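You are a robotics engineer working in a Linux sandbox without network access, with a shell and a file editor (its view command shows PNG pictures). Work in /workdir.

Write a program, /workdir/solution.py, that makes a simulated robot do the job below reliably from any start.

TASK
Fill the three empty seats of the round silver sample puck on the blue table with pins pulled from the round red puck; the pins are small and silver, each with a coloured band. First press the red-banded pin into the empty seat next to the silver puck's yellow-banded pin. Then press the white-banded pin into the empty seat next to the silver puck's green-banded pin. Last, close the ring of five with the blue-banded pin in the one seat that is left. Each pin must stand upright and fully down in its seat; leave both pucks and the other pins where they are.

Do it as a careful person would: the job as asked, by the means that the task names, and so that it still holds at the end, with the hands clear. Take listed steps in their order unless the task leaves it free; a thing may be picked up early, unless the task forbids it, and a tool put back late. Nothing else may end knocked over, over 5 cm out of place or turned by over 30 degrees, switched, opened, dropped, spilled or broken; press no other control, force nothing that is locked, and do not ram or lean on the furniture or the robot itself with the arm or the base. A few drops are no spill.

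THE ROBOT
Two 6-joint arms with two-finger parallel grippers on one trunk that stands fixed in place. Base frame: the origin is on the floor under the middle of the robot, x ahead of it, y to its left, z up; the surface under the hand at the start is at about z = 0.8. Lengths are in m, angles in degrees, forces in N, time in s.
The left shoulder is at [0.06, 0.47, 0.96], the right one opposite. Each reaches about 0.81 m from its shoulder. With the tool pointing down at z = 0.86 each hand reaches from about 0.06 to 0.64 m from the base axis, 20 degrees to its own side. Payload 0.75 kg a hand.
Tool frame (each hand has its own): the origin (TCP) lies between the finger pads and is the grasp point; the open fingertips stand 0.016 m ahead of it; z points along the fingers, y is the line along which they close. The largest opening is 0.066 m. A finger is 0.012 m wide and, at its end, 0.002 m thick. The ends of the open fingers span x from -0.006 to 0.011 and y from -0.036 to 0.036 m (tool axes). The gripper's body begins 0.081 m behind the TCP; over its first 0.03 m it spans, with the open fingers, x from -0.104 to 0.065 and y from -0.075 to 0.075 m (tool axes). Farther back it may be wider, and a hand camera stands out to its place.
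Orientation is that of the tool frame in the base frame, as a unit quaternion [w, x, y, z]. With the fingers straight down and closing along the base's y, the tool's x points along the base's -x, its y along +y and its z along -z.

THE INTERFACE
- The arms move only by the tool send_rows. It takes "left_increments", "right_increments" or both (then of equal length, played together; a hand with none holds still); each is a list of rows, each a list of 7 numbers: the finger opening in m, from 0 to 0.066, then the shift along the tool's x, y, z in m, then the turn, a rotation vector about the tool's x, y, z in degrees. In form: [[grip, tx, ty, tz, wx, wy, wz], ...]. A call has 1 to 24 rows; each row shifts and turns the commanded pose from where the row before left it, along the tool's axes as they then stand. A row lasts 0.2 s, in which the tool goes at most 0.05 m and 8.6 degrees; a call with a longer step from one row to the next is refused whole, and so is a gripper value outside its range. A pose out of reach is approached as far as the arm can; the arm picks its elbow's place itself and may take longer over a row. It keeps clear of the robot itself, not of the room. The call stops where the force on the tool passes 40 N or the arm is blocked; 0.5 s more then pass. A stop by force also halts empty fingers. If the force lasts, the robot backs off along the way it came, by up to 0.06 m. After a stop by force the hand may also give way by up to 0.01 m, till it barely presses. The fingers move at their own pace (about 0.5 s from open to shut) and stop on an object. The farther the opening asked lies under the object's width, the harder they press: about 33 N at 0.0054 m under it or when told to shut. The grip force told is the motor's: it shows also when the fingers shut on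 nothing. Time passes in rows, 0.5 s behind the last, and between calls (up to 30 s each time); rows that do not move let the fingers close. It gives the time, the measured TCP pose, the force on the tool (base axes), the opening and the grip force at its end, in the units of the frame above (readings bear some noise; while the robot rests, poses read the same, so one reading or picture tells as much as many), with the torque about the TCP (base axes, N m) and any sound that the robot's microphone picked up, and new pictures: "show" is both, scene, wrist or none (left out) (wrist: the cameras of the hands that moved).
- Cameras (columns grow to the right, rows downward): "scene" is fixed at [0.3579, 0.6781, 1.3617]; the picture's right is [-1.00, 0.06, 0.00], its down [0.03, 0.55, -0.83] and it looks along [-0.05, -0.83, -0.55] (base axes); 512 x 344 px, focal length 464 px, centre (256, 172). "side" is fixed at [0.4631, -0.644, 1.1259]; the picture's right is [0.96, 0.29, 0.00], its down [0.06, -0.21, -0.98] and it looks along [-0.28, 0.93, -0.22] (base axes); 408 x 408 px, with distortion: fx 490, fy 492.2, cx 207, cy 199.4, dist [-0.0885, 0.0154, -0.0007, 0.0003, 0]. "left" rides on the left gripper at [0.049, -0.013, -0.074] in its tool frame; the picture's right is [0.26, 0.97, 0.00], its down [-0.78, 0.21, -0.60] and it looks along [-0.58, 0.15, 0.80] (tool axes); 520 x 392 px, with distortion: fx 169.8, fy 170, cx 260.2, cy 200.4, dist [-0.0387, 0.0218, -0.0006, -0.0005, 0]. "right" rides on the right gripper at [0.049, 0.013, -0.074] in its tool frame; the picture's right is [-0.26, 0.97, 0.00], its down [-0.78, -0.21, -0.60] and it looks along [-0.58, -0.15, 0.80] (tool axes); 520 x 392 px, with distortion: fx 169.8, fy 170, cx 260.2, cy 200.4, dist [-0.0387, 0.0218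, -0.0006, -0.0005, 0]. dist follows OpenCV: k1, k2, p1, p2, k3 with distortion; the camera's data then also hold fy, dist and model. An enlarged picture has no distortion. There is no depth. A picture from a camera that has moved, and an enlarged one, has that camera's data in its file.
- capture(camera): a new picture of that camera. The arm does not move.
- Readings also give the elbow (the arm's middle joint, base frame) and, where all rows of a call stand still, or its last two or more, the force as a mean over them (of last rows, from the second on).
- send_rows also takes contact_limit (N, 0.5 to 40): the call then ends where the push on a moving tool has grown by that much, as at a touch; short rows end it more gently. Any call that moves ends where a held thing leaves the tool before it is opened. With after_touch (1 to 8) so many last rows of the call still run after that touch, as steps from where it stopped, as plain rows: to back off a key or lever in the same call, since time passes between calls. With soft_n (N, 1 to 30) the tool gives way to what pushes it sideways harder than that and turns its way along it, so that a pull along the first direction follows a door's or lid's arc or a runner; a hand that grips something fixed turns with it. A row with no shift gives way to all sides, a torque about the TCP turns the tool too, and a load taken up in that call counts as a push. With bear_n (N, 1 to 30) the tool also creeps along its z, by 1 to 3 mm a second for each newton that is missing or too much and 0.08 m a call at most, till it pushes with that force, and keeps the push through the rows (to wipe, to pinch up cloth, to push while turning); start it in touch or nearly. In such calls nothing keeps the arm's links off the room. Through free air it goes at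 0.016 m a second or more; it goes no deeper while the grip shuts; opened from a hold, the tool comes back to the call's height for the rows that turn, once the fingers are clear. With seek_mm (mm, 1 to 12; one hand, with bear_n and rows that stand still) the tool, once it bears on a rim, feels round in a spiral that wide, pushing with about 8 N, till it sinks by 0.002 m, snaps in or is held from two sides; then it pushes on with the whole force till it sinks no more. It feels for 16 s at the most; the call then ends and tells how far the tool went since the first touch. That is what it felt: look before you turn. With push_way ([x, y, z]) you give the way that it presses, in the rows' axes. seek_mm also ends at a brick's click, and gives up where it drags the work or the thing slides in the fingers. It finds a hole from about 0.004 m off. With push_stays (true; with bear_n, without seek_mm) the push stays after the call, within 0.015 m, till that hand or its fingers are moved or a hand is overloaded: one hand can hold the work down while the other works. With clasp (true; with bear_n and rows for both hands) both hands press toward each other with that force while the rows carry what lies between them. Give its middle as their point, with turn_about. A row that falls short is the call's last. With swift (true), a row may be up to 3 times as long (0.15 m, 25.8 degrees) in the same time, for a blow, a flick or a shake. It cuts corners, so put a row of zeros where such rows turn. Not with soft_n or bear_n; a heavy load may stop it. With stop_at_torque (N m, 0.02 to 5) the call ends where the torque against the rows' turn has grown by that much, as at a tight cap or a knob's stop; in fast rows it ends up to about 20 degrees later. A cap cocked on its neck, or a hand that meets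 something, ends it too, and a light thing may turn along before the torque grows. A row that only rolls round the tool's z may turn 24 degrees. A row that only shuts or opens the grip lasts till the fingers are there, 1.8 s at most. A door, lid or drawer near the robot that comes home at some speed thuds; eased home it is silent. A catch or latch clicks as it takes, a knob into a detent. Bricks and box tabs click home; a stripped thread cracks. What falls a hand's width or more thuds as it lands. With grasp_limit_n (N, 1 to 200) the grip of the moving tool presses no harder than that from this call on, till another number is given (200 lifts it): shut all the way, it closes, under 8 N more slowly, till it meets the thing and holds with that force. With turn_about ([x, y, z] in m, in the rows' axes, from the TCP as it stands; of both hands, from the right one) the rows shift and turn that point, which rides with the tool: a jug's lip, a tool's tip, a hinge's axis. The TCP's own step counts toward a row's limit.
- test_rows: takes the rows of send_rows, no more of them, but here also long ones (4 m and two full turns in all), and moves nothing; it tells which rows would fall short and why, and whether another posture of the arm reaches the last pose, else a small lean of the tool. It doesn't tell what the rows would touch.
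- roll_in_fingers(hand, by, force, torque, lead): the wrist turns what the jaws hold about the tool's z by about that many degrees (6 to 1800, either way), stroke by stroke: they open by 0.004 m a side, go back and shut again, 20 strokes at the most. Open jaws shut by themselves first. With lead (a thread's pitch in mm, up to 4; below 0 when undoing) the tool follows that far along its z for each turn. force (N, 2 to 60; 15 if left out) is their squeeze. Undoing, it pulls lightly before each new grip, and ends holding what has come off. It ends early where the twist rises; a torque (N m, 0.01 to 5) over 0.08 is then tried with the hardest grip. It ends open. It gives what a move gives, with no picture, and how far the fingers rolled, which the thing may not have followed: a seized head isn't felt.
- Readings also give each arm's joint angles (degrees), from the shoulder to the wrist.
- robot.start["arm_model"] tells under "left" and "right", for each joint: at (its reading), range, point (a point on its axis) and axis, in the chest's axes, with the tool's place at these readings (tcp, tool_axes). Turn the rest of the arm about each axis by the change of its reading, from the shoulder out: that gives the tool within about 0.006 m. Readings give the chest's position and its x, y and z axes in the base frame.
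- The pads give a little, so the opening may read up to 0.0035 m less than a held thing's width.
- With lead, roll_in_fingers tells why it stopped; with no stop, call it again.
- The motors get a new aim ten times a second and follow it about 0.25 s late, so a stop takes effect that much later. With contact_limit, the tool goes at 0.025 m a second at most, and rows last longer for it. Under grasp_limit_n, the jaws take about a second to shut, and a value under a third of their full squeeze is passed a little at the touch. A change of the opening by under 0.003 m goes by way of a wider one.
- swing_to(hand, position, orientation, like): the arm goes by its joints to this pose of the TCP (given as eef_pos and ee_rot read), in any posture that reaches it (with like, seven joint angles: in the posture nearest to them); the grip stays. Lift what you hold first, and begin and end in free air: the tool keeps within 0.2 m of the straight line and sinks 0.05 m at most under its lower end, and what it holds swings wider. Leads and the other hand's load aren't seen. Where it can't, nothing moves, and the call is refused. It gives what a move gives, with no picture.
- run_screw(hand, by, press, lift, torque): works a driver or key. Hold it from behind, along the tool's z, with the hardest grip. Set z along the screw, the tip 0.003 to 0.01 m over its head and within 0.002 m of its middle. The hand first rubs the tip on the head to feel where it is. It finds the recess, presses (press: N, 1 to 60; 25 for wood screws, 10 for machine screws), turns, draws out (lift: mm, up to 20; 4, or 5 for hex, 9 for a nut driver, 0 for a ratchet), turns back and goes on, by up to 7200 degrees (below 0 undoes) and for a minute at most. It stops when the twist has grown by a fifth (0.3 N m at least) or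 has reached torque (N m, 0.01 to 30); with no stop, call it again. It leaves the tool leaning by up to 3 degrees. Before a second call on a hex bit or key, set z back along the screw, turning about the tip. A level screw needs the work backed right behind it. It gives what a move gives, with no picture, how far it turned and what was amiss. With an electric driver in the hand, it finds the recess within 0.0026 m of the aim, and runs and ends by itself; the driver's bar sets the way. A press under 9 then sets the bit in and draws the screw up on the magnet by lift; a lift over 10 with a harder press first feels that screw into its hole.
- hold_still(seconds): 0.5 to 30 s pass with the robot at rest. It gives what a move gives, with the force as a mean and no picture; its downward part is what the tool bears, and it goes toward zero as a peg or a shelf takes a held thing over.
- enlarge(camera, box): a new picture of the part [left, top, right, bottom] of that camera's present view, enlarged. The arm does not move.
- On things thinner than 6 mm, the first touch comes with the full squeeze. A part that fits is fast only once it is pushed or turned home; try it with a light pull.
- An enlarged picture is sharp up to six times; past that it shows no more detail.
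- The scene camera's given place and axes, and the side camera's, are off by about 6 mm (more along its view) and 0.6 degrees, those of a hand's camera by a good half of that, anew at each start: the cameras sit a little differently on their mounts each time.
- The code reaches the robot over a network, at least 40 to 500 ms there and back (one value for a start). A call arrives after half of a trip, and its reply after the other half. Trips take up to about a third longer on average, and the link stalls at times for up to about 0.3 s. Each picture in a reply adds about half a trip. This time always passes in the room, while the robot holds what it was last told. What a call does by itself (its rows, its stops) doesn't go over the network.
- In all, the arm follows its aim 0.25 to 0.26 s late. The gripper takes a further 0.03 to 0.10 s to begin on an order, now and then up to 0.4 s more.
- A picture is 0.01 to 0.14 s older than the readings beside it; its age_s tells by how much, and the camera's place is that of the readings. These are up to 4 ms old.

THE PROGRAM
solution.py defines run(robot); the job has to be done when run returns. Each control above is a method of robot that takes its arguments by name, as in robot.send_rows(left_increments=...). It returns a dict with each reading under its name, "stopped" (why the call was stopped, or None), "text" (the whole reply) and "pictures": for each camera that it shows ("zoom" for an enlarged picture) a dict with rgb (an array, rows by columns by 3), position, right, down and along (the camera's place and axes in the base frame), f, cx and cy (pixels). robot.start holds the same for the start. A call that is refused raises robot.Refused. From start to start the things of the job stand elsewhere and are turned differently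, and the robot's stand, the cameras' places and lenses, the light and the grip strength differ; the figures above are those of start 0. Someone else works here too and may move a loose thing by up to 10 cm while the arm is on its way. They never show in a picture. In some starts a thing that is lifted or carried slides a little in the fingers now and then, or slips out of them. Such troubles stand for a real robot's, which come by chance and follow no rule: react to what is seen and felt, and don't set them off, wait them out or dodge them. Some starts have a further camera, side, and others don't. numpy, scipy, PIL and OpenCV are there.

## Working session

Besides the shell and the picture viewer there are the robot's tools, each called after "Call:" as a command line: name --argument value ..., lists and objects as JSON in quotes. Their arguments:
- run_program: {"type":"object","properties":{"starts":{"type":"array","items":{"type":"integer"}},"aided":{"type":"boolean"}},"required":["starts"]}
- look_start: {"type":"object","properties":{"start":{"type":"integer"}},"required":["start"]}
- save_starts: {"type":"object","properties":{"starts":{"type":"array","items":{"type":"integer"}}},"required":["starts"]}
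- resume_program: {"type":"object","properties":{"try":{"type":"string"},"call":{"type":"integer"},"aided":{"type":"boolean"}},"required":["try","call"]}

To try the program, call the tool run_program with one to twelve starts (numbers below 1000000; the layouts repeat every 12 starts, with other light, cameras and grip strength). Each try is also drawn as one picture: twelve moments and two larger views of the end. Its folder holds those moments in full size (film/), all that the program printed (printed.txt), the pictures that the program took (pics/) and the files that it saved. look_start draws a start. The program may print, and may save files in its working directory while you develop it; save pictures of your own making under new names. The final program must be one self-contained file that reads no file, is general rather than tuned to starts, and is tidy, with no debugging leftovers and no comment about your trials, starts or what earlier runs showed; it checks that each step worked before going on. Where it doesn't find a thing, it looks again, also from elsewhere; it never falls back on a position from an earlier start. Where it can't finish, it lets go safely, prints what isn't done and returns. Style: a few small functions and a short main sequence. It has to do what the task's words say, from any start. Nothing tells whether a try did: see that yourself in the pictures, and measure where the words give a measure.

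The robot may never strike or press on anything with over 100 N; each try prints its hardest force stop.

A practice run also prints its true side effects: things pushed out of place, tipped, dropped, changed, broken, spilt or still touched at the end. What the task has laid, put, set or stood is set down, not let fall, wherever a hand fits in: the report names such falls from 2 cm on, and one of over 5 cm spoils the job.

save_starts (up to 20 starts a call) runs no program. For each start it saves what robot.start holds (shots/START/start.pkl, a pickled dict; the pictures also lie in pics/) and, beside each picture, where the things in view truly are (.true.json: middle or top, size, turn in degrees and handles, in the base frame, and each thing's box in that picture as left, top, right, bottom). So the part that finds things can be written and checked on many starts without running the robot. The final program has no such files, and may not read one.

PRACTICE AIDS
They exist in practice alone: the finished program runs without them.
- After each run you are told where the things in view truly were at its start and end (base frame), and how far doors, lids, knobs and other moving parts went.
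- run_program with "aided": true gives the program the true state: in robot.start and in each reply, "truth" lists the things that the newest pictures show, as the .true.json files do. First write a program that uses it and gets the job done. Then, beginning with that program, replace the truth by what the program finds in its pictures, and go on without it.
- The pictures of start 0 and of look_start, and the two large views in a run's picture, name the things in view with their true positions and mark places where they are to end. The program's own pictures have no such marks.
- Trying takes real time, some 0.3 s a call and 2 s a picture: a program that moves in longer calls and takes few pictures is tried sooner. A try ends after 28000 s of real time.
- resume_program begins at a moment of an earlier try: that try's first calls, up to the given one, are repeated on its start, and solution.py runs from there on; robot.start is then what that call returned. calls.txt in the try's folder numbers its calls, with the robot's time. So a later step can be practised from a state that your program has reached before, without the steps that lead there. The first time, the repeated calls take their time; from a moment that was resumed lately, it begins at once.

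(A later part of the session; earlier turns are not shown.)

```bash
cd /workdir; cat src/a_head.py src/b_fit.py src/c_models.py
```

```text
"""Move three sample pins from the red puck into the empty seats of the silver puck.

The hand's camera sees the fingertips, the held pin and the puck in one picture. Edge models of
all three are fitted to it, and the hand is steered by where they lie relative to each other.
"""
from contextlib import suppress
from functools import partial

import cv2
import numpy as np
from scipy.optimize import linear_sum_assignment
from scipy.spatial.transform import Rotation as Rot

MM = 1e-3
UP = np.array([0.0, 0.0, 1.0])
TABLE = 0.8
PUCK_TOP = TABLE + 22 * MM
RING_HEIGHT, WAIST = 3, 4.5  # mm over the puck's top face and the pin's foot
OPEN, GENTLE, FIRM = 0.016, 0.009, 0.0
SEATS = np.array([[21 * np.cos(a), 21 * np.sin(a), 0] for a in np.radians(72 * np.arange(5))]) * MM

# Circular edges as (radius, height) in mm, over the puck's top face or the pin's foot.
PUCK_EDGES = [(32.6, 0.0), (33.5, -0.88), (33.5, -6.6), (33.5, -15.4), (3.6, 0.15)]
RING_EDGES = [(9.27, 2.75), (7.28, 2.88), (9.35, 0.0), (7.25, 0.0)]
PIN_EDGES = [(5.9, 0.35), (5.1, 1.85), (5.3, 3.2), (5.3, 5.2), (5.1, 6.15), (2.2, 8.0)]


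class Trouble(Exception):
    """The job cannot go on."""


class Lost(Exception):
    """A puck or the held pin is not where it was; a new look is needed."""


# ---------------------------------------------------------------- poses

def unit(v):
    return v / np.linalg.norm(v, axis=-1, keepdims=True)


def frame(rotation=np.eye(3), position=(0, 0, 0)):
    out = np.zeros(np.broadcast_shapes(np.shape(rotation)[:-2], np.shape(position)[:-1]) + (4, 4))
    out[..., :3, :3], out[..., :3, 3], out[..., 3, 3] = rotation, position, 1
    return out


def shifted(x=0.0, y=0.0, z=0.0):
    return frame(position=np.array([x, y, z]) * MM)


def carry(pose, points):
    return points @ pose[:3, :3].T + pose[:3, 3]


def stepped(pose, step):
    return frame(Rot.from_rotvec(step[3:]).as_matrix() @ pose[:3, :3], pose[:3, 3] + step[:3])


def between(a, b):
    """The shift and turn, in base axes, that lead from pose a to pose b."""
    turn = Rot.from_matrix(b[..., :3, :3] @ a[..., :3, :3].swapaxes(-1, -2)).as_rotvec()
    return np.concatenate([b[..., :3, 3] - a[..., :3, 3], turn], -1)


def spread(shift, turn):
    """How far a pose may be off, from mm and degrees."""
    return np.diag(np.r_[np.ones(3) * shift * MM, np.ones(3) * np.radians(turn)])


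def turned_spread(pose, shift, turn):
    """The same, given along the pose's own axes."""
    return np.kron(np.eye(2), pose[:3, :3]) @ spread(shift, turn)


def turned(heading):
    return frame(Rot.from_euler("z", heading, degrees=True).as_matrix())


def pitched(angle):
    return frame(Rot.from_euler("y", angle, degrees=True).as_matrix())


def leaning(tilt):
    """Tool axes with the fingers pointing down and, by this tilt, toward +x."""
    return pitched(180 - tilt)


def bearing(v):
    return np.degrees(np.arctan2(v[1], v[0]))


def lean(pose):
    return np.degrees(np.arccos(np.clip(pose[2, 2], -1, 1)))


# ---------------------------------------------------------------- fitting edge models to pictures

WIDE_SEARCH = dict(count=6000, blurs=(1.6, 1.3, 1, 0.8, 0.6, 0.45, 0.3, 0.2))


class View:
    """A picture with its camera."""

    def __init__(self, picture):
        self.rgb = picture["rgb"].astype(np.float32)
        axes = np.array([picture[k] for k in ("right", "down", "along")], float)
        self.pose = frame(Rot.from_matrix(axes.T).as_matrix(), picture["position"])
        self.f = np.array([picture["f"], picture.get("fy", picture["f"])])
        self.centre = np.array([picture["cx"], picture["cy"]])
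        self.dist = np.array(picture.get("dist", np.zeros(5)), float)
        self.size = np.array(self.rgb.shape[1::-1])
        self.gx, self.gy = sharp_slopes(self.rgb)
        self.floor = 1.0 + 4 * np.percentile((self.gx ** 2 + self.gy ** 2).mean(-1), 60)
        self.field = edge_field(self.gx + 1j * self.gy, self.floor)

    @property
    def eye(self):
        return self.pose[:3, 3]

    def project(self, points):
        c = (points - self.eye) @ self.pose[:3, :3]
        xy = c[..., :2] / np.maximum(c[..., 2:], 1e-3)
        r2 = np.minimum((xy ** 2).sum(-1, keepdims=True), 4)
        return xy * (1 + self.dist[0] * r2 + self.dist[1] * r2 ** 2) * self.f + self.centre

    def inside(self, uv, margin=2):
        return ((uv >= margin) & (uv < self.size - 1 - margin)).all(-1)

    def colour(self, points):
        return np.median(sample(self.rgb, self.project(points)), -2)

    def blurred(self, pixels):
        return cv2.GaussianBlur(self.field, (0, 0), pixels)


def sharp_slopes(rgb):
    """Colour gradients with the soft ones, those of shadows, taken out."""
    tone = 16 * np.sqrt(rgb + 10)
    fine, broad = ([cv2.Sobel(cv2.GaussianBlur(tone, (0, 0), blur), cv2.CV_32F, *d, scale=1 / 8)
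                    for d in ((1, 0), (0, 1))] for blur in (0.8, 2.6))
    size = [np.sqrt((gx ** 2 + gy ** 2).sum(-1, keepdims=True)) for gx, gy in (fine, broad)]
    keep = np.clip(1 - 1.15 * size[1] / (size[0] + 1e-3), 0, 1)
    return fine[0] * keep, fine[1] * keep


def edge_field(slopes, floor):
    """Edge strength from 0 to 1 as a vector at twice the edge's angle, so that its sign drops out."""
    field = (slopes ** 2).mean(-1) / ((np.abs(slopes) ** 2).mean(-1) + floor)
    return np.dstack([field.real, field.imag]).astype(np.float32)


def sample(image, uv):
    grid = np.clip(uv, -9, 9999).astype(np.float32).reshape(-1, uv.shape[-2], 2)
    parts = [cv2.remap(image, grid[k:k + 30000], None, cv2.INTER_LINEAR) for k in range(0, len(grid), 30000)]
    return np.concatenate(parts).reshape(uv.shape[:-1] + image.shape[2:])


def outline(view, pose, edges):
    """Where these edges show when their thing has this pose, and their normals in the picture."""
    points = carry(pose, edges[..., :3])
    uv = view.project(points)
    return uv, unit(view.project(points + 1e-4 * edges[..., 3:] @ pose[:3, :3].T) - uv + 1e-12) @ [[0, 1], [-1, 0]]


def agreement(field, uv, normal):
    x, y = normal[..., 0], normal[..., 1]
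    seen = sample(field, uv)
    return (seen[..., 0] * (x * x - y * y) + seen[..., 1] * 2 * x * y).mean(-1)


def likely_places(view, grid, allowed, edges, blur, apart):
    """The places of a grid, so many cells apart, where these edges lie best on the picture's, with their scores."""
    score = np.zeros(allowed.shape, np.float32)
    allowed = allowed & view.inside(view.project(grid), 5)
    if allowed.any():
        shapes = edges + np.pad(grid[allowed], ((0, 0), (0, 3)))[:, None]
        score[allowed] = agreement(view.blurred(blur), *outline(view, frame(), shapes))
    peaks = allowed & (score == cv2.dilate(score, np.ones((2 * apart + 1,) * 2)))
    return sorted(zip(grid[peaks], score[peaks]), key=lambda found: -found[1])


def jacobian(view, pose, points):
    uv, arm = view.project(points), points - pose[:3, 3]
    return np.stack([view.project(points + s[:3] + np.cross(s[3:], arm)) - uv for s in np.eye(6) * 1e-5], -1) / 1e-5


def search(view, pose, edges, doubt, count, blurs):
    """Annealed random search for the pose at which the edges lie best on the picture's."""
    rng = np.random.default_rng(0)
    edges = edges[rng.permutation(len(edges))[:350]]
    points = carry(pose, edges[:, :3])
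    normal = outline(view, pose, edges)[1]
    rows = jacobian(view, pose, points)
    pixel = np.linalg.norm(rows[:, :, :3], axis=2).mean() * MM
    flat = rows.reshape(-1, 6) @ doubt
    gain, axes = np.linalg.eigh(flat.T @ flat / len(points))
    gain, axes = np.sqrt(np.maximum(gain, 1e-9)) / pixel, doubt @ axes
    steps = rng.normal(size=(count, 6)) @ axes.T
    steps[0] = 0
    for blur in blurs:
        turns = Rot.from_rotvec(steps[:, 3:]).as_matrix()
        moved = (points - pose[:3, 3]) @ turns.transpose(0, 2, 1) + pose[:3, 3] + steps[:, None, :3]
        score = agreement(view.blurred(max(blur * pixel, 0.7)), view.project(moved), normal)
        best = steps[np.argsort(-score)[:count // 150]]
        steps = np.repeat(best, 40, 0)
        steps += (rng.normal(size=steps.shape) * np.minimum(0.5, 0.7 * blur / gain)) @ axes.T
        steps[::40] = best
    return stepped(pose, best[0])


def refine(view, pose, edges, prior, doubt):
    """Pull each edge point onto the edge beside it. Gives the pose and how well it fits, from 0 to 1."""
    for width in (3, 2.5, 2, 2, 1.5, 1.5, 1.5, 1.5):
        points = carry(pose, edges[:, :3])
        uv, normal = outline(view, pose, edges)
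        offsets = np.linspace(-2.5 * width, 2.5 * width, 25)
        probe = uv[:, None] + normal[:, None] * offsets[:, None]
        slope = sample(view.gx, probe) * normal[:, :1, None] + sample(view.gy, probe) * normal[:, 1:, None]
        power = (slope ** 2).mean(-1)
        weight = power * np.exp(-0.5 * (offsets / width) ** 2)
        shift = weight @ offsets / (weight.sum(1) + 1e-6)
        trust = weight.max(1) / (power.max(1) + view.floor) * view.inside(uv, 2 * width) / (1 + (shift / width) ** 2)
        rows = (jacobian(view, pose, points) * normal[:, :, None]).sum(1)
        stiff = np.linalg.inv(doubt @ doubt.T) * (3 * width) ** 2
        pull = 1.6 * rows.T @ (trust * shift) + stiff @ between(pose, prior)
        pose = stepped(pose, np.linalg.solve(rows.T * trust @ rows + stiff, pull))
    return pose, agreement(view.field, *outline(view, pose, edges)) / max(view.inside(uv).mean(), 0.5)


def best_of(fits):
    return max(fits, key=lambda found: found[1])


def fit(view, prior, model, doubt, count=1500, blurs=(0.8, 0.6, 0.4, 0.25, 0.18)):
    """Fit a model, a function from a pose to the edges in sight, near the prior pose."""
    pose, edges = prior, model(prior)
    if len(edges) > 60:
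        pose = search(view, prior, edges, doubt, count, blurs)
        edges = model(pose)
    return refine(view, pose, edges, prior, doubt) if len(edges) > 60 else (prior, 0.0)


# ---------------------------------------------------------------- the things' shapes

def circles(edges, centre=(0, 0, 0), spacing=1.0):
    """Rows of point and tangent."""
    out = []
    for radius, height in edges:
        a = np.linspace(0, 2 * np.pi, int(2 * np.pi * radius / spacing), endpoint=False)
        cos, sin = np.cos(a), np.sin(a)
        out.append(np.c_[np.c_[radius * cos, radius * sin, 0 * a + height] * MM + centre, -sin, cos, 0 * a])
    return np.vstack(out)


def line(start, way, first, last, count):
    way = unit(np.array(way, float))
    return np.c_[(np.array(start) + np.linspace(first, last, count)[:, None] * way) * MM, np.tile(way, (count, 1))]


def puck_height(xy, filled):
    height = np.where(np.linalg.norm(xy, axis=-1) < 32.6 * MM, -0.1, -999)
    for seat, pin in zip(SEATS, filled):
        r = np.linalg.norm(xy - seat[:2], axis=-1) / MM
        height = np.where((r > 7.4) & (r < 9.1), 2.8, height)
        if pin:
            height = np.where(r < 6, np.interp(r, [2, 4.9, 5, 5.8, 6], [7.9, 6.0, 1.5, 1.5, 0]), height)
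    return height * MM


def puck_edges(view, pose, filled):
    eye = carry(np.linalg.inv(pose), view.eye)
    body = circles(PUCK_EDGES, spacing=1.4)
    body = body[(body[:, 2] > -0.5 * MM) | (((eye - body[:, :3]) * body[:, :3])[:, :2].sum(1) > 0)]
    edges = np.vstack([body] + [circles(RING_EDGES, seat) for seat in SEATS])
    rays = edges[:, None, :3] + unit(eye - edges[:, None, :3]) * np.r_[0.6:12:0.6, 12:60:1.2][:, None] * MM
    return edges[(rays[..., 2] > puck_height(rays[..., :2], filled)).all(1)]


def pin_edges(view, pose, lowest=0.0):
    toward = unit(carry(np.linalg.inv(pose), view.eye) * [1, 1, 0])
    side = np.cross(UP, toward)
    rims = circles([e for e in PIN_EDGES if e[1] >= lowest], spacing=0.4)
    rims = rims[(rims[:, :3] @ toward > 0) | (rims[:, 2] > 6 * MM)]
    needle = [line(s * 0.4 * side, UP, 9, 18, 45) for s in (1, -1)]
    ends = [line(z * UP + r * toward, side, -0.25, 0.25, 14) for r, z in ((0.4, 8), (0.55, 18.1), (-0.2, 19.6))]
    return np.vstack([rims] + needle + ends)


def flange_heights(pin):
    """How high in mm the foot's rim stands at its lowest and its highest, for a pin's pose over a puck's face."""
    return pin[2, 3] / MM + np.array([-6, 6]) * np.sin(np.radians(lean(pin)))


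def finger_edges(gap):
    """In tool axes, from the middle between the fingers' ends."""
    y = gap / MM / 2 - 0.19
    return np.vstack([edge for s in (1, -1) for edge in (
        line((4.885, s * (y + 2.1), 0), (0.195, s * 0.452, -1), 1, 16, 40),
        line((4.885, s * y, 0), (-1, 0, 0), 0.7, 9.1, 30),
        line((-4.885, s * y, 0), (-0.349, s * 0.096, -1), 1, 18, 40))])


def finger_clearance(points, gap):
    """The distance in mm of points, given as the finger edges are, from the fingers closing from this gap."""
    x, y, z = np.abs(points[..., 0]) / MM, np.abs(points[..., 1]) / MM, points[..., 2] / MM
    out = y - gap / MM / 2
    return np.max([z, 5 - y, (out - 2.1 + 0.47 * z) / 1.1, (x - 4.9 + 0.35 * z + 0.28 * np.maximum(out, 0)) / 1.1], 0)
```

```bash
cd /workdir; cat src/d_arm.py src/e_see.py
```

```text
# ---------------------------------------------------------------- the arm

PARKED = (0.27, 0.42, 1.08)


class Arm:
    """Kinematics and motion of one arm with soft, sticky joints."""

    JOINTS = [0, 1, 3, 4, 5, 6]
    FINE = [1, 3, 4, 5]

    def __init__(self, robot, name):
        self.robot, self.name = robot, name
        model = robot.start["arm_model"][name]
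        chest = frame(np.array(robot.start["chest axes"]).T, robot.start["chest position"])
        self.zero = np.radians(model["at"])[self.JOINTS]
        self.limits = np.radians(model["range"])[self.JOINTS]
        self.pivots = carry(chest, np.array(model["point"])[self.JOINTS])
        self.axes = unit(np.array(model["axis"])[self.JOINTS] @ chest[:3, :3].T)
        self.tool = chest @ frame(Rot.from_matrix(np.array(model["tool_axes"]).T).as_matrix(), model["tcp"])
        self.shoulder = self.pivots[1]
        self.sag = np.radians([0, -0.65, 0, 0, -0.15, 0])
        self.friction = np.radians([0.15, 1.15, 0.4, 0.15, 0.21, 0.14])
        self.read(robot.start)
        self.aim, self.grip = self.pose, min(self.gap, 0.066)

    def forward(self, q):
        """The tool's pose and the Jacobian, for one set of joint angles or many."""
        link, ways, places = frame(position=np.zeros(q.shape[:-1] + (3,))), [], []
        for k, (axis, pivot) in enumerate(zip(self.axes, self.pivots)):
            ways.append(link[..., :3, :3] @ axis)
            places.append(link[..., :3, :3] @ pivot + link[..., :3, 3])
            turn = Rot.from_rotvec(axis * (q - self.zero)[..., k, None]).as_matrix()
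            link = link @ frame(turn, pivot - turn @ pivot)
        pose = link @ self.tool
        columns = [np.concatenate([np.cross(w, pose[..., :3, 3] - p), w], -1) for w, p in zip(ways, places)]
        return pose, np.stack(columns, -1)

    def inverse(self, goal, q):
        for _ in range(40):
            pose, jac = self.forward(q)
            back = jac.swapaxes(-1, -2)
            step = np.linalg.solve(back @ jac + 1e-5 * np.eye(6), back @ between(pose, goal)[..., None])[..., 0]
            size = np.abs(step).max(-1, keepdims=True)
            q = np.clip(q + step * 0.25 / np.maximum(size, 0.25), *self.limits.T)
            if size.max() < 1e-6:
                break
        return q

    def read(self, reply):
        """Take the joint angles, made finer by the pose that is told with them."""
        w, x, y, z = reply[self.name + "_ee_rot"]
        told = frame(Rot.from_quat([x, y, z, w]).as_matrix(), reply[self.name + "_eef_pos"])
        q = np.radians(reply[self.name + "_joint angles"])[self.JOINTS]
        pose, jac = self.forward(q)
        weight = np.array([6, 6, 6, 0.75, 0.75, 0.75])
        jac = jac * weight[:, None]
        self.q = q + np.linalg.solve(jac.T @ jac + np.eye(6), jac.T @ (weight * between(pose, told)))
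        self.pose = self.forward(self.q)[0]
        self.gap = reply[self.name + "_finger_gap"]

    def send(self, poses):
        rows = []
        for pose in poses:
            step = np.linalg.inv(self.aim) @ pose
            rows.append([self.grip, *step[:3, 3].tolist(), *Rot.from_matrix(step[:3, :3]).as_rotvec(True).tolist()])
            self.aim = pose
        for first in range(0, len(rows), 24):
            reply = self.robot.send_rows(**{self.name + "_increments": rows[first:first + 24]}, show="none")
            self.read(reply)
            if reply["stopped"]:
                self.aim = self.pose
                return False
        return True

    def follow(self, path, learn):
        """Go through these joint angles. Each joint is led by its friction and left in the middle of it.

        The shoulder's sag and friction grow with the reach. What is missed corrects both for the next time.
        """
        path = np.array(path)
        ways = np.diff(path, axis=0)
        ways = np.sign(ways) * (np.abs(ways) * len(ways) > np.radians(0.02))
        reach = np.linalg.norm((self.forward(path)[0][:, :3, 3] - self.shoulder)[:, :2], axis=1)
        load = np.radians(np.outer(reach - 0.55, np.eye(6)[1]))
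        middle = path + self.sag - 3.5 * load
        aims = middle + np.vstack([ways[:1], ways]) * (self.friction + 1.2 * load)
        done = self.send(self.forward(np.vstack([aims, aims[-1], aims[-1], middle[-1]]))[0])
        dbg('      dq', np.degrees(path[-1] - path[0]), 'miss', np.degrees(self.q - path[-1]), 'sag', np.degrees(self.sag), np.degrees(self.friction), '%.2f' % reach[-1])
        if done:
            short = learn * np.clip(path[-1] - self.q, -0.012, 0.012)
            self.sag = self.sag + short
            self.friction = np.maximum(self.friction + short * ways[-1] * [0.2, 0.8, 0.2, 0.1, 0.2, 0.1], 0)
        return done

    def move(self, goal, pace=0.02):
        """Take the tool along a straight line. On a stretched arm the joints' friction alone can stop a call."""
        for _ in range(6):
            step = between(self.pose, goal)
            count = int(np.ceil(max(np.linalg.norm(step[:3]) / pace, np.linalg.norm(step[3:]) / 0.07, 1)))
            path = [self.q]
            for k in range(1, count + 1):
                path.append(self.inverse(stepped(self.pose, step * k / count), path[-1]))
            if self.follow(path, 0.4) or np.linalg.norm(between(self.pose, goal)[:3]) < 0.012:
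                return
        raise Trouble(f"the {self.name} arm is blocked")

    def rates(self, q, point):
        """How a point in tool axes moves with each joint, and how the fingers' line of closing tips."""
        pose, jac = self.forward(q)
        return np.vstack([jac[:3] + np.cross(jac[3:].T, pose[:3, :3] @ point).T, np.cross(pose[:3, 1], UP) @ jac[3:]])

    def nudge(self, point, shift, learn=0.25):
        """Shift a point by the shoulder's pitch and the wrist alone, which is finer than with all joints."""
        count = int(np.linalg.norm(shift) / (3 * MM)) + 1
        path = [self.q]
        for _ in range(count):
            step = np.zeros(6)
            step[self.FINE] = np.linalg.solve(self.rates(path[-1], point)[:, self.FINE], np.r_[shift / count, 0])
            path.append(path[-1] + step)
        self.follow(path, learn)

    def dip(self, point, depth):
        """Lower a point by the shoulder's pitch alone; what it meets is pressed softly."""
        step = np.eye(6)[1] * -depth / self.rates(self.q, point)[2, 1]
        self.follow(np.linspace(self.q, self.q + step, int(depth / (2 * MM)) + 2), 0)

    def set_grip(self, opening):
        self.grip = opening
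        self.send([self.aim] * 5)

    def relax(self):
        self.follow([self.q, self.q], 0)

    def park(self, place):
        """Hang the fingers straight down at this place, mirrored to the arm's own side."""
        self.move(frame(position=place * np.sign([1, self.shoulder[1], 1])) @ leaning(0), 0.03)


# ---------------------------------------------------------------- finding the pucks and their pins

HUES = {"red": (100, 24, 19), "yellow": (140, 110, 28), "green": (28, 68, 35), "blue": (30, 35, 78)}
BANDS = [*HUES, "white"]
RIM = circles([(33.2, -0.4)], spacing=6)


def wall_colour(view, pose, radius, height):
    """The colour of a round thing's wall where it faces the camera."""
    a = np.radians(bearing(carry(np.linalg.inv(pose), view.eye)) + np.linspace(-50, 50, 21))
    return view.colour(carry(pose, np.c_[radius * np.cos(a), radius * np.sin(a), 0 * a + height] * MM))


def band_colour(view, pin):
    return wall_colour(view, pin, 5.3, 4.1)


def likeness(colour):
    """How like each of the bands this colour is."""
    logs = np.log(np.array([colour, *HUES.values()]) + 5.0)
    chroma, *hues = logs - logs.mean(1, keepdims=True)
    along, strength = unit(np.array(hues)) @ chroma, np.linalg.norm(chroma)
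    return np.r_[along - np.sqrt(np.maximum(strength ** 2 - along ** 2, 0)), 0.4 - strength]


class Thing:
    """Something that holds or is a pin, with its pose as the working hand sees it.

    EXTENT is what a picture of it has to show; OVERSHOOT is how far in mm the fingers aim past it to rest on it;
    GRIP is the opening with which its pin is first taken.
    """

    def fit(self, view, prior, doubt, hidden, **effort):
        def model(pose):
            edges = self.edges(view, pose)
            return edges[sample(hidden, view.project(carry(pose, edges[:, :3]))) < 0.5] if len(edges) else edges

        pose, quality = fit(view, prior, model, doubt, **effort)
        dbg('    fit', self.name, 'q %.2f' % quality, mmdeg(between(prior, pose)))
        if quality > self.GOOD_FIT:
            self.pose = pose
        return quality > self.GOOD_FIT


class Puck(Thing):
    """A puck, the colours of the pins in its five seats, and their poses on it."""

    GOOD_FIT, OVERSHOOT, GRIP = 0.39, 1.5, FIRM
    EXTENT = np.vstack([RIM[:, :3], SEATS + 19 * MM * UP])

    def __init__(self, colour):
        self.name, self.is_red = colour + " puck", colour == "red"
        self.pose, self.bands, self.pins = None, [None] * 5, [None] * 5

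    def edges(self, view, pose):
        return puck_edges(view, pose, self.bands)

    def seat(self, k):
        return self.pose @ frame(position=SEATS[k])

    def obstacles(self, but=None):
        return np.array([carry(self.pose, SEATS[k] + z * MM * UP)
                         for k in range(5) if self.bands[k] and k != but for z in (12, 15, 18)]).reshape(-1, 3)

    def covers(self, view, points):
        """Which of these points lie under or behind the puck for this camera."""
        eye, points = (carry(np.linalg.inv(self.pose), p) for p in (view.eye, points))
        crossing = points + (eye - points) * points[..., 2:] / (points[..., 2:] - eye[2])
        off = np.minimum(*(np.linalg.norm(p[..., :2], axis=-1) for p in (points, crossing)))
        return (points[..., 2] < -5 * MM) & (off < 34 * MM)

    def has_colour(self, view, pose):
        """Glare can wash out the top, so the near wall is looked at too."""
        top = circles([(10, 0), (31, 0)], spacing=4)[:, :3]
        colours = view.colour(carry(pose, top)), wall_colour(view, pose, 33.5, -3)
        dbg('    colour', self.name, *[np.round(c[0] / c[1], 2) for c in colours])
        return any(red > 1.5 * green for red, green, _ in colours) == self.is_red

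    def spot(self, view):
        """Look all over the table for a disc of the puck's size and colour."""
        grid = np.stack(np.meshgrid(np.arange(0.25, 0.78, 0.003), np.arange(-0.55, 0.55, 0.003), PUCK_TOP), -1)[:, :, 0]
        large = 66 * MM * view.f[0] / np.linalg.norm(grid - view.eye, axis=-1) > 22
        for place, score in likely_places(view, grid, large, RIM, 0.7, 13):
            if score > 0.48 and self.has_colour(view, frame(position=place)):
                self.pose = frame(position=place)
                return True
        return False

    def find(self, view, hidden):
        """Fit the puck near its rough place, whichever way it is turned."""
        body = circles(PUCK_EDGES[:2] + PUCK_EDGES[4:], spacing=1)
        pose = search(view, self.pose, body, spread(10, 3), 9000, (3, 2.2, 1.6, 1.2, 0.9, 0.6, 0.4))
        rings = np.vstack([circles(RING_EDGES[:2], seat) for seat in SEATS])
        field = view.blurred(3)
        pose = max((pose @ turned(a) for a in range(-36, 36, 2)),
                   key=lambda p: agreement(field, *outline(view, p, rings)))
        return self.has_colour(view, pose) and self.fit(view, pose, spread(4, 3), hidden, **WIDE_SEARCH)

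    def seated_pin(self, view, k):
        """Fit a pin to seat k: anywhere in the play that the seat leaves it, or caught on the ring."""
        sides = [self.seat(k) @ turned(a) for a in range(0, 360, 45)]
        upright = [self.seat(k)] + [side @ shifted(x=0.9) for side in sides]
        caught = [side @ shifted(1.5, 0, 1.6) @ pitched(-16) for side in sides]
        fits = [refine(view, p, pin_edges(view, p, 3), p, spread([0.6, 0.6, 0.2], 1.7)) for p in upright + caught]
        return max(fits, key=lambda found: found[1] - 0.003 * lean(np.linalg.inv(self.pose) @ found[0]))

    def read_pins(self, view):
        fits = [self.seated_pin(view, k) for k in range(5)]
        filled = [k for k in range(5) if fits[k][1] > 0.35]
        self.bands, self.pins = [None] * 5, [None] * 5
        if filled:
            match = np.array([likeness(band_colour(view, fits[k][0])) for k in filled])
            for row, band in zip(*linear_sum_assignment(match, maximize=True)):
                self.bands[filled[row]] = BANDS[band]
                self.pins[filled[row]] = np.linalg.inv(self.pose) @ fits[filled[row]][0]
        for k in range(5): dbg('    seat', k, self.bands[k], 'q %.2f' % fits[k][1], band_colour(view, fits[k][0]), mmdeg(between(self.seat(k), fits[k][0]))[:5])

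    def holds(self, k, colour):
        """Whether a pin of this colour stands upright and fully down in seat k."""
        return self.bands[k] == colour and flange_heights(self.pins[k])[1] < 1.6


class Stray(Thing):
    """A pin that stands free, on the table or in the middle of a puck. It is picked like a puck's only pin."""

    GOOD_FIT, OVERSHOOT, GRIP = 0.4, 0.3, GENTLE
    EXTENT = circles([(10, 0), (10, 19)], spacing=8)[:, :3]

    def __init__(self, colour, pose, pucks):
        self.name, self.pose, self.pucks = colour + "-banded pin", pose, pucks
        self.bands, self.pins = [colour], [frame()]

    def in_sight(self, view, points):
        return ~np.any([puck.covers(view, points) for puck in self.pucks], 0)

    def edges(self, view, pose):
        edges = pin_edges(view, pose)
        shown = self.in_sight(view, carry(pose, edges[:, :3]))
        return edges[shown & (shown.mean() > 0.6)]

    def fit(self, view, prior, doubt, hidden, **_):
        """So small a thing needs a fine search and tells little of its lean, which is that of the table."""
        return super().fit(view, prior, doubt * [1, 1, 1, 0.3, 0.3, 0.3], hidden, count=12000)

    def seat(self, _):
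        return self.pose

    def obstacles(self, _):
        return np.vstack([part for puck in self.pucks for part in (puck.obstacles(), carry(puck.pose, RIM[:, :3]))])

    def candidates(self, view):
        """The poses round the present one at which a pin most likely stands."""
        steps, axes = np.arange(-70, 70, 1.2) * MM, self.pose[:3, :3]
        grid = carry(self.pose, np.stack(np.meshgrid(steps, steps, 0), -1)[:, :, 0])
        on_puck = np.any([np.linalg.norm((grid - p.pose[:3, 3])[..., :2], axis=-1) < 11 * MM for p in self.pucks], 0)
        allowed = on_puck | self.in_sight(view, grid + 6 * MM * UP)
        grid[on_puck] += (PUCK_TOP - TABLE) * axes[:, 2]
        edges = pin_edges(view, self.pose)[::4] @ np.kron(np.eye(2), axes.T)
        dbg('    candidates', *['%s %.2f' % (p * 1e3, s) for p, s in likely_places(view, grid, allowed, edges, 1.5, 8)[:5]])
        return [frame(axes, place) for place, _ in likely_places(view, grid, allowed, edges, 1.5, 8)[:5]]

    def stands_at(self, view, pose, hidden):
        found = self.fit(view, pose, spread(4, 3), hidden)
        if found: dbg('    band', band_colour(view, self.pose), likeness(band_colour(view, self.pose)))
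        return found and BANDS[likeness(band_colour(view, self.pose)).argmax()] in self.bands
```

```bash
cd /workdir; cat src/f_hand.py src/g_plan.py
```

```text
# ---------------------------------------------------------------- the hand and its camera

class Hand(Arm):
    """An arm with its camera. In tool axes, `tips` is where the fingers end, `pin` the held pin as the camera
    makes it out, and `foot` where a pin's foot is or will be, with the axes in which it is to stand upright."""

    def __init__(self, robot, name):
        super().__init__(robot, name)
        self.lens = View(robot.start["pictures"][name])
        self.mount = np.linalg.inv(self.pose) @ self.lens.pose
        self.tips, self.tips_seen = shifted(2.5, 0, 16), False
        self.foot = self.pinch(20)
        self.pin = self.holding = None

    def pinch(self, tilt):
        """Where a pin's foot stands when the fingers' lower corners have it at this tilt."""
        ahead = 0.55 / np.tan(np.radians(tilt))
        return self.tips @ shifted(6, 0, 0.4) @ np.linalg.inv(leaning(tilt)) @ shifted(ahead, 0, -RING_HEIGHT)

    def send(self, poses):
        done = super().send(poses)
        if self.holding and self.gap < 0.006:
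            self.holding = None
            self.set_grip(OPEN)
            raise Lost("the pin is not in the fingers")
        return done

    def zoom(self, points, margin):
        self.lens.pose = self.pose @ self.mount
        uv, full = self.lens.project(points), self.lens.size
        low, high = uv.min(0), uv.max(0)
        size = full * np.clip(((high - low) / full).max() * margin, 1 / 6, 1)
        corner = np.clip((low + high - size) / 2, 0, full - size)
        box = np.r_[np.ceil(corner), np.floor(corner + size)].astype(int).tolist()
        view = View(self.robot.enlarge(camera=self.name, box=box)["pictures"]["zoom"])
        view.pose = self.lens.pose
        return view

    def hidden(self, view):
        """A mask of what the fingers and the held pin cover."""
        y = self.gap / MM / 2
        finger = np.array([[s * (5.5 + slope * d), y - 0.7 + out * (3.3 + 0.5 * d), -d]
                           for s in (1, -1) for d in (-0.5, 45) for out, slope in ((0, 0.35), (1, 0.2))]) * MM
        solids = [carry(self.pose @ self.tips, finger * [1, s, 1]) for s in (1, -1)]
        if self.holding:
            solids.append(carry(self.pose @ self.pin, circles([(6.4, 0), (5.6, 7)])[:, :3]))
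        mask = np.zeros(view.rgb.shape[:2], np.float32)
        for points in solids:
            cv2.fillConvexPoly(mask, cv2.convexHull(view.project(points).astype(np.int32)), 1)
        return mask

    def see_tips(self):
        """Measure where the fingers' ends lie for this camera."""
        self.set_grip(0.05)
        edges, tips = finger_edges(self.gap), self.pose @ self.tips
        view = self.zoom(carry(tips, edges[:, :3]), 1.3)
        tips, quality = fit(view, tips, lambda _: edges, spread(3, 0.3), **WIDE_SEARCH)
        dbg('  tips %.2f' % quality, mmdeg(between(self.tips, np.linalg.inv(self.pose) @ tips)))
        if quality > 0.6:
            self.tips, self.tips_seen = np.linalg.inv(self.pose) @ tips, True
        self.set_grip(OPEN)

    def see_pin(self, view=None, margin=0.09):
        """Measure how the held pin sits in the fingers. It counts as slid only where that fits better by a margin."""
        before = self.pose @ self.pin
        view = view or self.zoom(carry(before, 8 * MM * UP)[None], 1)
        model = partial(pin_edges, view)
        pin, quality = refine(view, before, model(before), before, spread(0.15, 1))
        shift = pin[:3, 3] - before[:3, 3]
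        shift -= self.ray() * (self.ray() @ shift)
        tipped = [before @ shifted(z=WAIST) @ pitched(angle) @ shifted(z=-WAIST) for angle in (-14, -8, 8, 14)]
        fits = [refine(view, pose, model(pose), pose, spread(0.5, 2)) for pose in tipped]
        doubt = turned_spread(before, [1.3, 0.3, 1.3], [1.5, 7, 0.1])
        fits.append(fit(view, before, model, doubt, count=2400))
        if max(quality, best_of(fits)[1]) < 0.36:
            fits.append(fit(view, before, model, 2.2 * doubt, **WIDE_SEARCH))
        slid, better = best_of(fits)
        if better > quality + margin:
            pin, quality, shift = slid, better, slid[:3, 3] - before[:3, 3]
        dbg('    pin q %.2f %.2f' % (quality, better), 'SLID' if quality == better and margin > 0 else '', mmdeg(between(np.eye(4), np.linalg.inv(before) @ pin))[:5], 'corner at', carry(np.linalg.inv(pin) @ self.pose @ self.tips, np.array([6, 0, 0.4]) * MM) / MM, 'lean %.1f' % lean(np.linalg.inv(self.pose @ self.foot) @ pin), 'gap', self.gap)
        if quality < 0.22:
            raise Lost("the held pin is not made out")
        self.pin = np.linalg.inv(self.pose) @ pin
        self.foot[:3, 3] += shift @ self.pose[:3, :3]

    def ray(self):
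        return unit(self.pose[:3, :3] @ (self.foot[:3, 3] - self.mount[:3, 3]))

    def anchor(self, deeper):
        """Depth is what the camera tells worst. Move the foot along the line of sight by so many mm."""
        dbg('    anchor %.2f' % deeper)
        self.foot[:3, 3] += np.clip(deeper, -1.2, 1.2) * MM * self.ray() @ self.pose[:3, :3]

    def track(self, thing, far=False):
        """Measure the thing and the held pin anew; from close by, in one picture."""
        points = carry(thing.pose, thing.EXTENT)
        close = self.holding and not far
        if close:
            points = np.vstack([points, carry(self.pose @ self.pin, np.outer([0, 20 * MM], UP))])
        view = self.zoom(points, 1.15 if far else 1.08)
        if self.holding:
            self.see_pin(view if close else None)
        if not far and thing.fit(view, thing.pose, spread(1.5, 0.8), self.hidden(view)):
            return view
        if not thing.fit(view, thing.pose, spread(4, 2.5), self.hidden(view), **WIDE_SEARCH):
            raise Lost(f"the {thing.name} is not where it was")
        return view

    def offset(self, spot):
        """Where the foot is from this spot, in mm."""
        return (np.linalg.inv(spot) @ self.pose @ self.foot)[:3, 3] / MM

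    def shift_foot(self, spot, to):
        self.nudge(self.foot[:3, 3], spot[:3, :3] @ (to - self.offset(spot)) * MM)

    def bring_foot(self, pose, pace=0.02):
        self.move(pose @ np.linalg.inv(self.foot), pace)

    def grasp(self, colour, pin, grip):
        """Close on a pin with this pose, which tells its depth better than the picture of it in the fingers."""
        self.pin = np.linalg.inv(self.pose) @ pin
        self.foot[:3, 3] = stood = self.pin[:3, 3]
        self.holding = colour
        self.set_grip(grip)
        self.see_pin(margin=-1)
        self.anchor(0.7 * self.ray() @ self.pose[:3, :3] @ (stood - self.foot[:3, 3]) / MM)

    def release(self, spot):
        self.relax()
        self.holding = None
        self.set_grip(OPEN)
        self.shift_foot(spot, 26 * UP)

    def rise(self, height):
        """Lift the foot to at least this height in mm over the pucks."""
        short = PUCK_TOP + height * MM - (self.pose @ self.foot)[2, 3]
        if short > 8 * MM:
            self.nudge(self.foot[:3, 3], short * UP)

    def withdraw(self):
        self.rise(40)
        self.bring_foot(self.pose @ self.foot @ shifted(x=-90, z=70))

    def retire(self):
        if (self.pose @ self.foot)[2, 3] < PUCK_TOP + 0.1:
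            self.withdraw()
        self.park(PARKED)


# ---------------------------------------------------------------- choosing how to hold the hand

TILTS = np.arange(15, 46, 3)
SWINGS = np.arange(-60, 61, 10)
NOTHING = np.zeros((0, 3))
OUT_OF_REACH = 1000


def strain(hand, spot, obstacles, foot):
    """How awkward it is to bring the foot onto this spot at the best heading, and that heading."""
    out = bearing(spot[:3, 3] - hand.shoulder)
    goals = spot @ turned(out + SWINGS - bearing(spot[:3, 0])) @ np.linalg.inv(foot)
    q = hand.inverse(goals, np.tile(np.radians([-out, 35, 80, 0, 50, 0]), (len(goals), 1)))
    short = np.linalg.norm(between(hand.forward(q)[0], goals), axis=1) > MM
    room = np.array([finger_clearance(carry(np.linalg.inv(goal @ hand.tips), obstacles), OPEN).min(initial=9)
                     for goal in goals])
    elbow, wrist = np.degrees(q[:, 2]), np.degrees(q[:, 4])
    cost = (np.maximum(3.5 - room, 0) ** 2 + (np.maximum(55 - elbow, 0) / 6) ** 2
            + (np.maximum(30 - wrist, 0) / 8) ** 2 + (SWINGS / 30) ** 2 + OUT_OF_REACH * short)
    best = cost.argmin()
    strain.last = room[best], elbow[best], wrist[best], SWINGS[best]  # dbg(
    return cost[best], out + SWINGS[best]


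def best_tilt(hand, *visits):
    """The tilt that suits all these spots, each given with the obstacles around it."""
    costs = [sum(strain(hand, *visit, hand.pinch(tilt))[0] for visit in visits) + ((tilt - 24) / 15) ** 2
             for tilt in TILTS]
    return TILTS[np.argmin(costs)]


def facing(hand, spot, obstacles):
    """The spot, turned to the heading at which the hand comes to it best."""
    cost, heading = strain(hand, spot, obstacles, hand.foot)
    dbg('  facing cost %.1f' % cost, 'clr %.1f el %.0f w %.0f sw %d' % strain.last)
    if cost >= OUT_OF_REACH:
        raise Trouble(f"the {hand.name} arm does not reach far enough")
    return spot @ turned(heading - bearing(spot[:3, 0]))


def reach(hand, puck):
    return np.linalg.norm((puck.pose[:3, 3] - hand.shoulder)[:2])


def free_place(hands, pucks, seen):
    """A place on the table, near its middle, where neither a pin nor a hand that holds it is over a puck."""
    x = min(puck.pose[0, 3] for puck in pucks) - 0.01
    for y in sorted(np.arange(-0.5, 0.5, 0.01), key=abs):
        place = np.array([x, y, seen.pose[2, 3] - (PUCK_TOP - TABLE)])
        under = np.array([place + back * unit(hand.shoulder - place) for hand in hands for back in (0, 0.1)])
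        if all(np.linalg.norm((under - puck.pose[:3, 3])[:, :2], axis=1).min() > 0.08 for puck in pucks):
            return frame(seen.pose[:3, :3], place)
```

```bash
cd /workdir; cat src/h_job.py
```

```text
# ---------------------------------------------------------------- looking

def spot(robot, puck, cameras):
    """Find the puck's rough place in the first of these cameras that shows it."""
    return any(puck.spot(View(robot.capture(camera=name)["pictures"][name]))
               for name in cameras if name in robot.start["pictures"])


def locate(robot, hands, puck):
    """Where no camera shows the puck, take the arms out of the view, then let their cameras look over the table."""
    for lookout in (PARKED, (0.40, 0.25, 1.02), (0.42, 0.13, 1.0), None):
        if spot(robot, puck, ["scene", "side", "left", "right"]):
            dbg('  spot', puck.name, puck.pose[:3, 3] * 1e3)
            return
        for hand in hands if lookout else []:
            hand.park(lookout)
    raise Trouble(f"the {puck.name} is not found")


def hover(hand, pose, aside=0):
    """Bring the fingers well over this pose and all pins, coming in from above; short of it on a stretched arm."""
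    out = pose[:3, 3] - hand.shoulder
    short = np.clip((np.linalg.norm(out[:2]) - 0.62) / MM / 3, 0, 27)
    height = 48 + max(PUCK_TOP - pose[2, 3], 0) / MM
    above = pose @ turned(bearing(out) - bearing(pose[:3, 0])) @ shifted(-short, aside, height)
    if not hand.holding:
        hand.foot = hand.pinch(best_tilt(hand, (above, NOTHING)))
    goal = facing(hand, above, NOTHING)
    if (hand.pose @ hand.foot)[2, 3] > goal[2, 3] + 0.08:
        hand.bring_foot(goal @ shifted(x=-60, z=70), 0.03)
    hand.rise(42)
    hand.bring_foot(goal, 0.015)


def survey(hand, puck, as_expected):
    """Read the puck's pins from close by; again from elsewhere while it is not found or not as expected."""
    cameras, reads = ["scene", "side", hand.name], 0
    for aside in (0, 30, -30, 0, 30):
        hover(hand, puck.pose, aside)
        if not hand.tips_seen:
            hand.see_tips()
        view = hand.zoom(carry(puck.pose, RIM[:, :3]), 1.7)
        if puck.find(view, hand.hidden(view)) and hand.tips_seen:
            puck.read_pins(hand.track(puck, far=True))
            dbg('  survey', puck.name, puck.bands, 'rim %.1f' % max([0] + [flange_heights(p)[1] for p in puck.pins if p is not None]), puck.pose[:3, 3] * 1e3, 'lean %.1f' % lean(puck.pose), 'ok' if as_expected() else 'UNEXPECTED')
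            reads += 1
            if as_expected() or reads == 3:
                return
        else:
            dbg('  NOT FOUND', puck.name)
            hand.withdraw()
            spot(hand.robot, puck, cameras)
            cameras = cameras[-1:] + cameras[:-1]
    raise Trouble(f"the {puck.name} is not made out")


def find_stray(hand, colour, first, red, silver):
    """Look for the pin at a first place on the table, then all along its way from puck to puck."""
    ends = np.array([[*puck.pose[:2, 3], first[2, 3]] for puck in (red, silver)])
    for pose in [first] + [frame(first[:3, :3], [1 - t, t] @ ends) for t in (0.5, 0.8, 0.2, 1, 0)]:
        with suppress(Trouble):
            hover(hand, pose)
            stray = Stray(colour, pose, (red, silver))
            for candidate in stray.candidates(hand.zoom(carry(pose, RIM[:, :3]), 2.2)):
                view = hand.zoom(carry(candidate, stray.EXTENT), 1.3)
                if stray.stands_at(view, candidate, hand.hidden(view)):
                    dbg('  stray', colour, stray.pose[:3, 3] * 1e3)
                    hover(hand, stray.pose)
                    hand.track(stray, far=True)
                    return stray
    raise Trouble(f"the {colour}-banded pin is not found standing")


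# ---------------------------------------------------------------- taking and setting a pin

PIN_LOOKS_HIGH = 0.35  # mm by which the camera sees a held pin too high
DIP_OVERRUN = 0.45  # mm by which a dip passes the ring beyond its aim


def approach(hand, thing, k, height):
    """Bring the foot to this height over seat k. Gives the seat, turned as the hand is, in the thing's axes."""
    place = np.linalg.inv(thing.pose) @ facing(hand, thing.seat(k), thing.obstacles(k))
    for level in (height + 12, height, height, height):
        hand.bring_foot(thing.pose @ place @ shifted(z=level), 0.008)
        hand.track(thing, far=True)
        off = np.linalg.inv(thing.pose @ place) @ hand.pose @ hand.foot
        dbg('  coarse', mmdeg(between(np.eye(4), off)))
        if level == height and lean(off) < 1.2 and np.linalg.norm(off[:2, 3]) < 4 * MM:
            break
    return place


def lower(hand, thing, place, aim_height, tolerance):
    """Line the foot up in the air, then dip it on the shoulder's arc, which is to cross the place's axis at
    aim_height. It never steers in touch, so the puck is not dragged. Gives where the foot came to rest."""
    dipped, height = False, None
    for tries in range(20):
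        spot = thing.pose @ place
        at = hand.offset(spot)
        arc = spot[:3, :3].T @ hand.rates(hand.q, hand.foot[:3, 3])[:3, 1]
        miss = np.linalg.norm(at - aim_height * UP - arc / arc[2] * (at[2] - aim_height))
        dbg('  lower at', at, 'miss %.2f' % miss, 'dipped' if dipped else '')
        if dipped and (at[2] < aim_height + 0.7 or at[2] > height - 0.4):
            return at
        dipped, height = tries and miss < tolerance + 0.02 * tries and at[2] < 8.5, at[2]
        if dipped:
            hand.dip(hand.foot[:3, 3], (height + thing.OVERSHOOT) * MM)
        else:
            hand.shift_foot(spot, aim_height * UP + arc / arc[2] * (10 - aim_height if height > 14 else 3.5))
        hand.track(thing)
    raise Lost("the hand does not settle")


def pick(hand, thing, colour, goal):
    """Take this pin, with the hand at a tilt that also suits the goal, a spot with the obstacles round it."""
    k = thing.bands.index(colour)
    tilt = best_tilt(hand, (thing.seat(k), thing.obstacles(k)), goal)
    dbg('==', colour, hand.name, 'tilt', tilt, 'from', thing.name)
    hand.foot = hand.pinch(tilt)
    place = approach(hand, thing, k, 22)
    waist = carry(thing.pins[k], WAIST * MM * UP)
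    place[:2, 3] = waist[:2]
    if not any((np.abs(lower(hand, thing, place, 0, 1.0)) < [1.3, 1.7, 1.3]).all() for _ in range(6)):
        raise Lost("the fingers do not get down beside the pin")
    hand.grasp(colour, thing.pose @ place @ shifted(z=waist[2] / MM - WAIST), thing.GRIP)
    hand.shift_foot(thing.pose @ place, 26 * UP)
    hand.set_grip(FIRM)
    hand.see_pin()


def best_aim(hits):
    """The aim, in mm from where the seat is seen, that most likely gets the foot in after it met the ring here."""
    grid = np.stack(np.meshgrid(*[np.linspace(-3, 3, 61)] * 2), -1)
    belief = np.exp(-0.5 * ((grid / [0.7, 0.5]) ** 2).sum(-1))
    for hit in hits:
        belief *= np.clip(np.linalg.norm(grid - hit, axis=-1) - 0.5, 0.05, 1)
    return grid.reshape(-1, 2)[cv2.GaussianBlur(belief, (0, 0), 5).argmax()] - [DIP_OVERRUN, 0]


def insert(hand, puck, k):
    """Press the held pin into seat k, and let go once its whole foot is seen to be down inside the ring.
    One that has tipped in the fingers is let go with its low edge on the seat's floor, and settles by itself."""
    seat, hits = approach(hand, puck, k, 24), []
    for tries in range(8):
        dbg('  aim', best_aim(hits))
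        lower(hand, puck, seat @ shifted(*best_aim(hits)), 2.2, 0.7)
        hand.dip(hand.foot[:3, 3], 6 * MM)
        hand.track(puck)
        pin = np.linalg.inv(puck.pose) @ hand.pose @ frame(hand.pin[:3, :3], hand.foot[:3, 3])
        low, high = flange_heights(pin) - PIN_LOOKS_HIGH
        dbg('  pressed', hand.offset(puck.pose @ seat), 'rim %.2f %.2f' % (low, high))
        if high < 1.7 or (tries >= 2 and low < 0.8):
            hand.release(puck.pose @ seat)
            return
        too_high = min(low, high - RING_HEIGHT, key=abs)
        if too_high < 1.8:
            hand.anchor(0.7 * too_high)
        hits.append(hand.offset(puck.pose @ seat)[:2])
    raise Lost("the pin does not go into its seat")


def set_down(hand, place):
    """Stand the held pin on the table: lower it, held gently lest it shoot out, till it sinks no more."""
    hover(hand, place)
    place = facing(hand, place, NOTHING)
    hand.bring_foot(place @ shifted(z=16), 0.008)
    hand.set_grip(GENTLE)
    for _ in range(8):
        height = hand.offset(place)[2]
        hand.dip(hand.foot[:3, 3], 8 * MM)
        dbg('  set down', height, hand.offset(place))
        if hand.offset(place)[2] > height - 1.5:
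            break
    hand.release(frame(place[:3, :3], (hand.pose @ hand.foot)[:3, 3]))


# ---------------------------------------------------------------- the job

ORDER = ("red", "white", "blue")
LONGEST_REACH = 0.735


class Job:
    def __init__(self, robot):
        self.robot = robot
        self.hands = [Hand(robot, name) for name in ("left", "right")]
        self.pucks = self.red, self.silver = Puck("red"), Puck("silver")
        self.hand = self.helper = None

    def prepare(self):
        """Find the pucks and choose the arm. Only where neither reaches both does the other help."""
        for puck in self.pucks:
            locate(self.robot, self.hands, puck)
        self.hand, other = sorted(self.hands, key=lambda hand: max(reach(hand, puck) for puck in self.pucks))
        if max(reach(self.hand, puck) for puck in self.pucks) > LONGEST_REACH:
            self.hand, other = sorted(self.hands, key=lambda hand: reach(hand, self.silver) - reach(hand, self.red))
            self.helper = other
        other.park(PARKED)

    def seats(self):
        """Each colour's seat: red goes beside yellow, white beside green, and blue between them."""
        bands = self.silver.bands
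        for k in range(5):
            for way in (1, -1):
                if (bands[k], bands[(k - way) % 5]) == ("yellow", "green"):
                    return {colour: (k + n * way) % 5 for n, colour in enumerate(("red", "blue", "white"), 1)}
        return {}

    def seated(self):
        return {colour for colour, k in self.seats().items() if self.silver.holds(k, colour)}

    def check(self, placed):
        """Look which pins stand upright and fully down in their seats; more than once if it is not these."""
        survey(self.hand, self.silver,
               lambda: self.seats() and self.seated() == placed == {*self.silver.bands} & {*ORDER})
        if not self.seats():
            raise Trouble("the silver puck's yellow and green pins are not seen side by side")
        return self.seated()

    def in_red_puck(self, hand, colour):
        survey(hand, self.red, lambda: any(self.red.holds(k, colour) for k in range(5)))
        return colour in self.red.bands

    def free_place(self, hand):
        return free_place(self.hands, self.pucks, self.red if hand is self.helper else self.silver)

    def hand_over(self, colour):
        """The helper stands the pin on the table, where the working hand reaches it."""
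        self.hand.retire()
        for _ in range(4):
            with suppress(Lost):
                if not self.helper.holding and self.in_red_puck(self.helper, colour):
                    pick(self.helper, self.red, colour, (self.free_place(self.helper), NOTHING))
                if self.helper.holding:
                    set_down(self.helper, self.free_place(self.helper))
                break
        self.helper.retire()

    def source(self, colour):
        """What the pin is to be taken from: the red puck, unless it sits badly in the silver one or stands free."""
        if colour in self.silver.bands:
            return self.silver
        if self.helper:
            self.hand_over(colour)
        elif self.in_red_puck(self.hand, colour):
            return self.red
        return find_stray(self.hand, colour, self.free_place(self.hand), *self.pucks)

    def fill(self):
        """Work on the first pin that is not seated, till a look shows all three."""
        placed = set()
        for _ in range(16):
            try:
                placed = self.check(placed)
                colour = self.hand.holding or next((colour for colour in ORDER if colour not in placed), None)
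                if not colour:
                    return
                k = self.seats()[colour]
                if self.hand.holding:
                    insert(self.hand, self.silver, k)
                    placed.add(colour)
                else:
                    pick(self.hand, self.source(colour), colour, (self.silver.seat(k), self.silver.obstacles(k)))
            except Lost as why:
                dbg('Lost', why)
                print(f"Looking again: {why}.")
        raise Trouble("too many tries failed")

    def finish(self):
        """Leave the hands empty and clear."""
        for hand in filter(None, (self.helper, self.hand)):
            with suppress(Trouble, Lost, self.robot.Refused):
                if hand.holding:
                    set_down(hand, self.free_place(hand))
            with suppress(Trouble, Lost, self.robot.Refused):
                hand.retire()


def run(robot):
    job = Job(robot)
    try:
        job.prepare()
        job.fill()
    except (Trouble, robot.Refused) as why:
        dbg('Trouble', why)
        print(f"Not done, as {why}. Pins not seen seated: {', '.join(c for c in ORDER if c not in job.seated())}.")
    job.finish()
```

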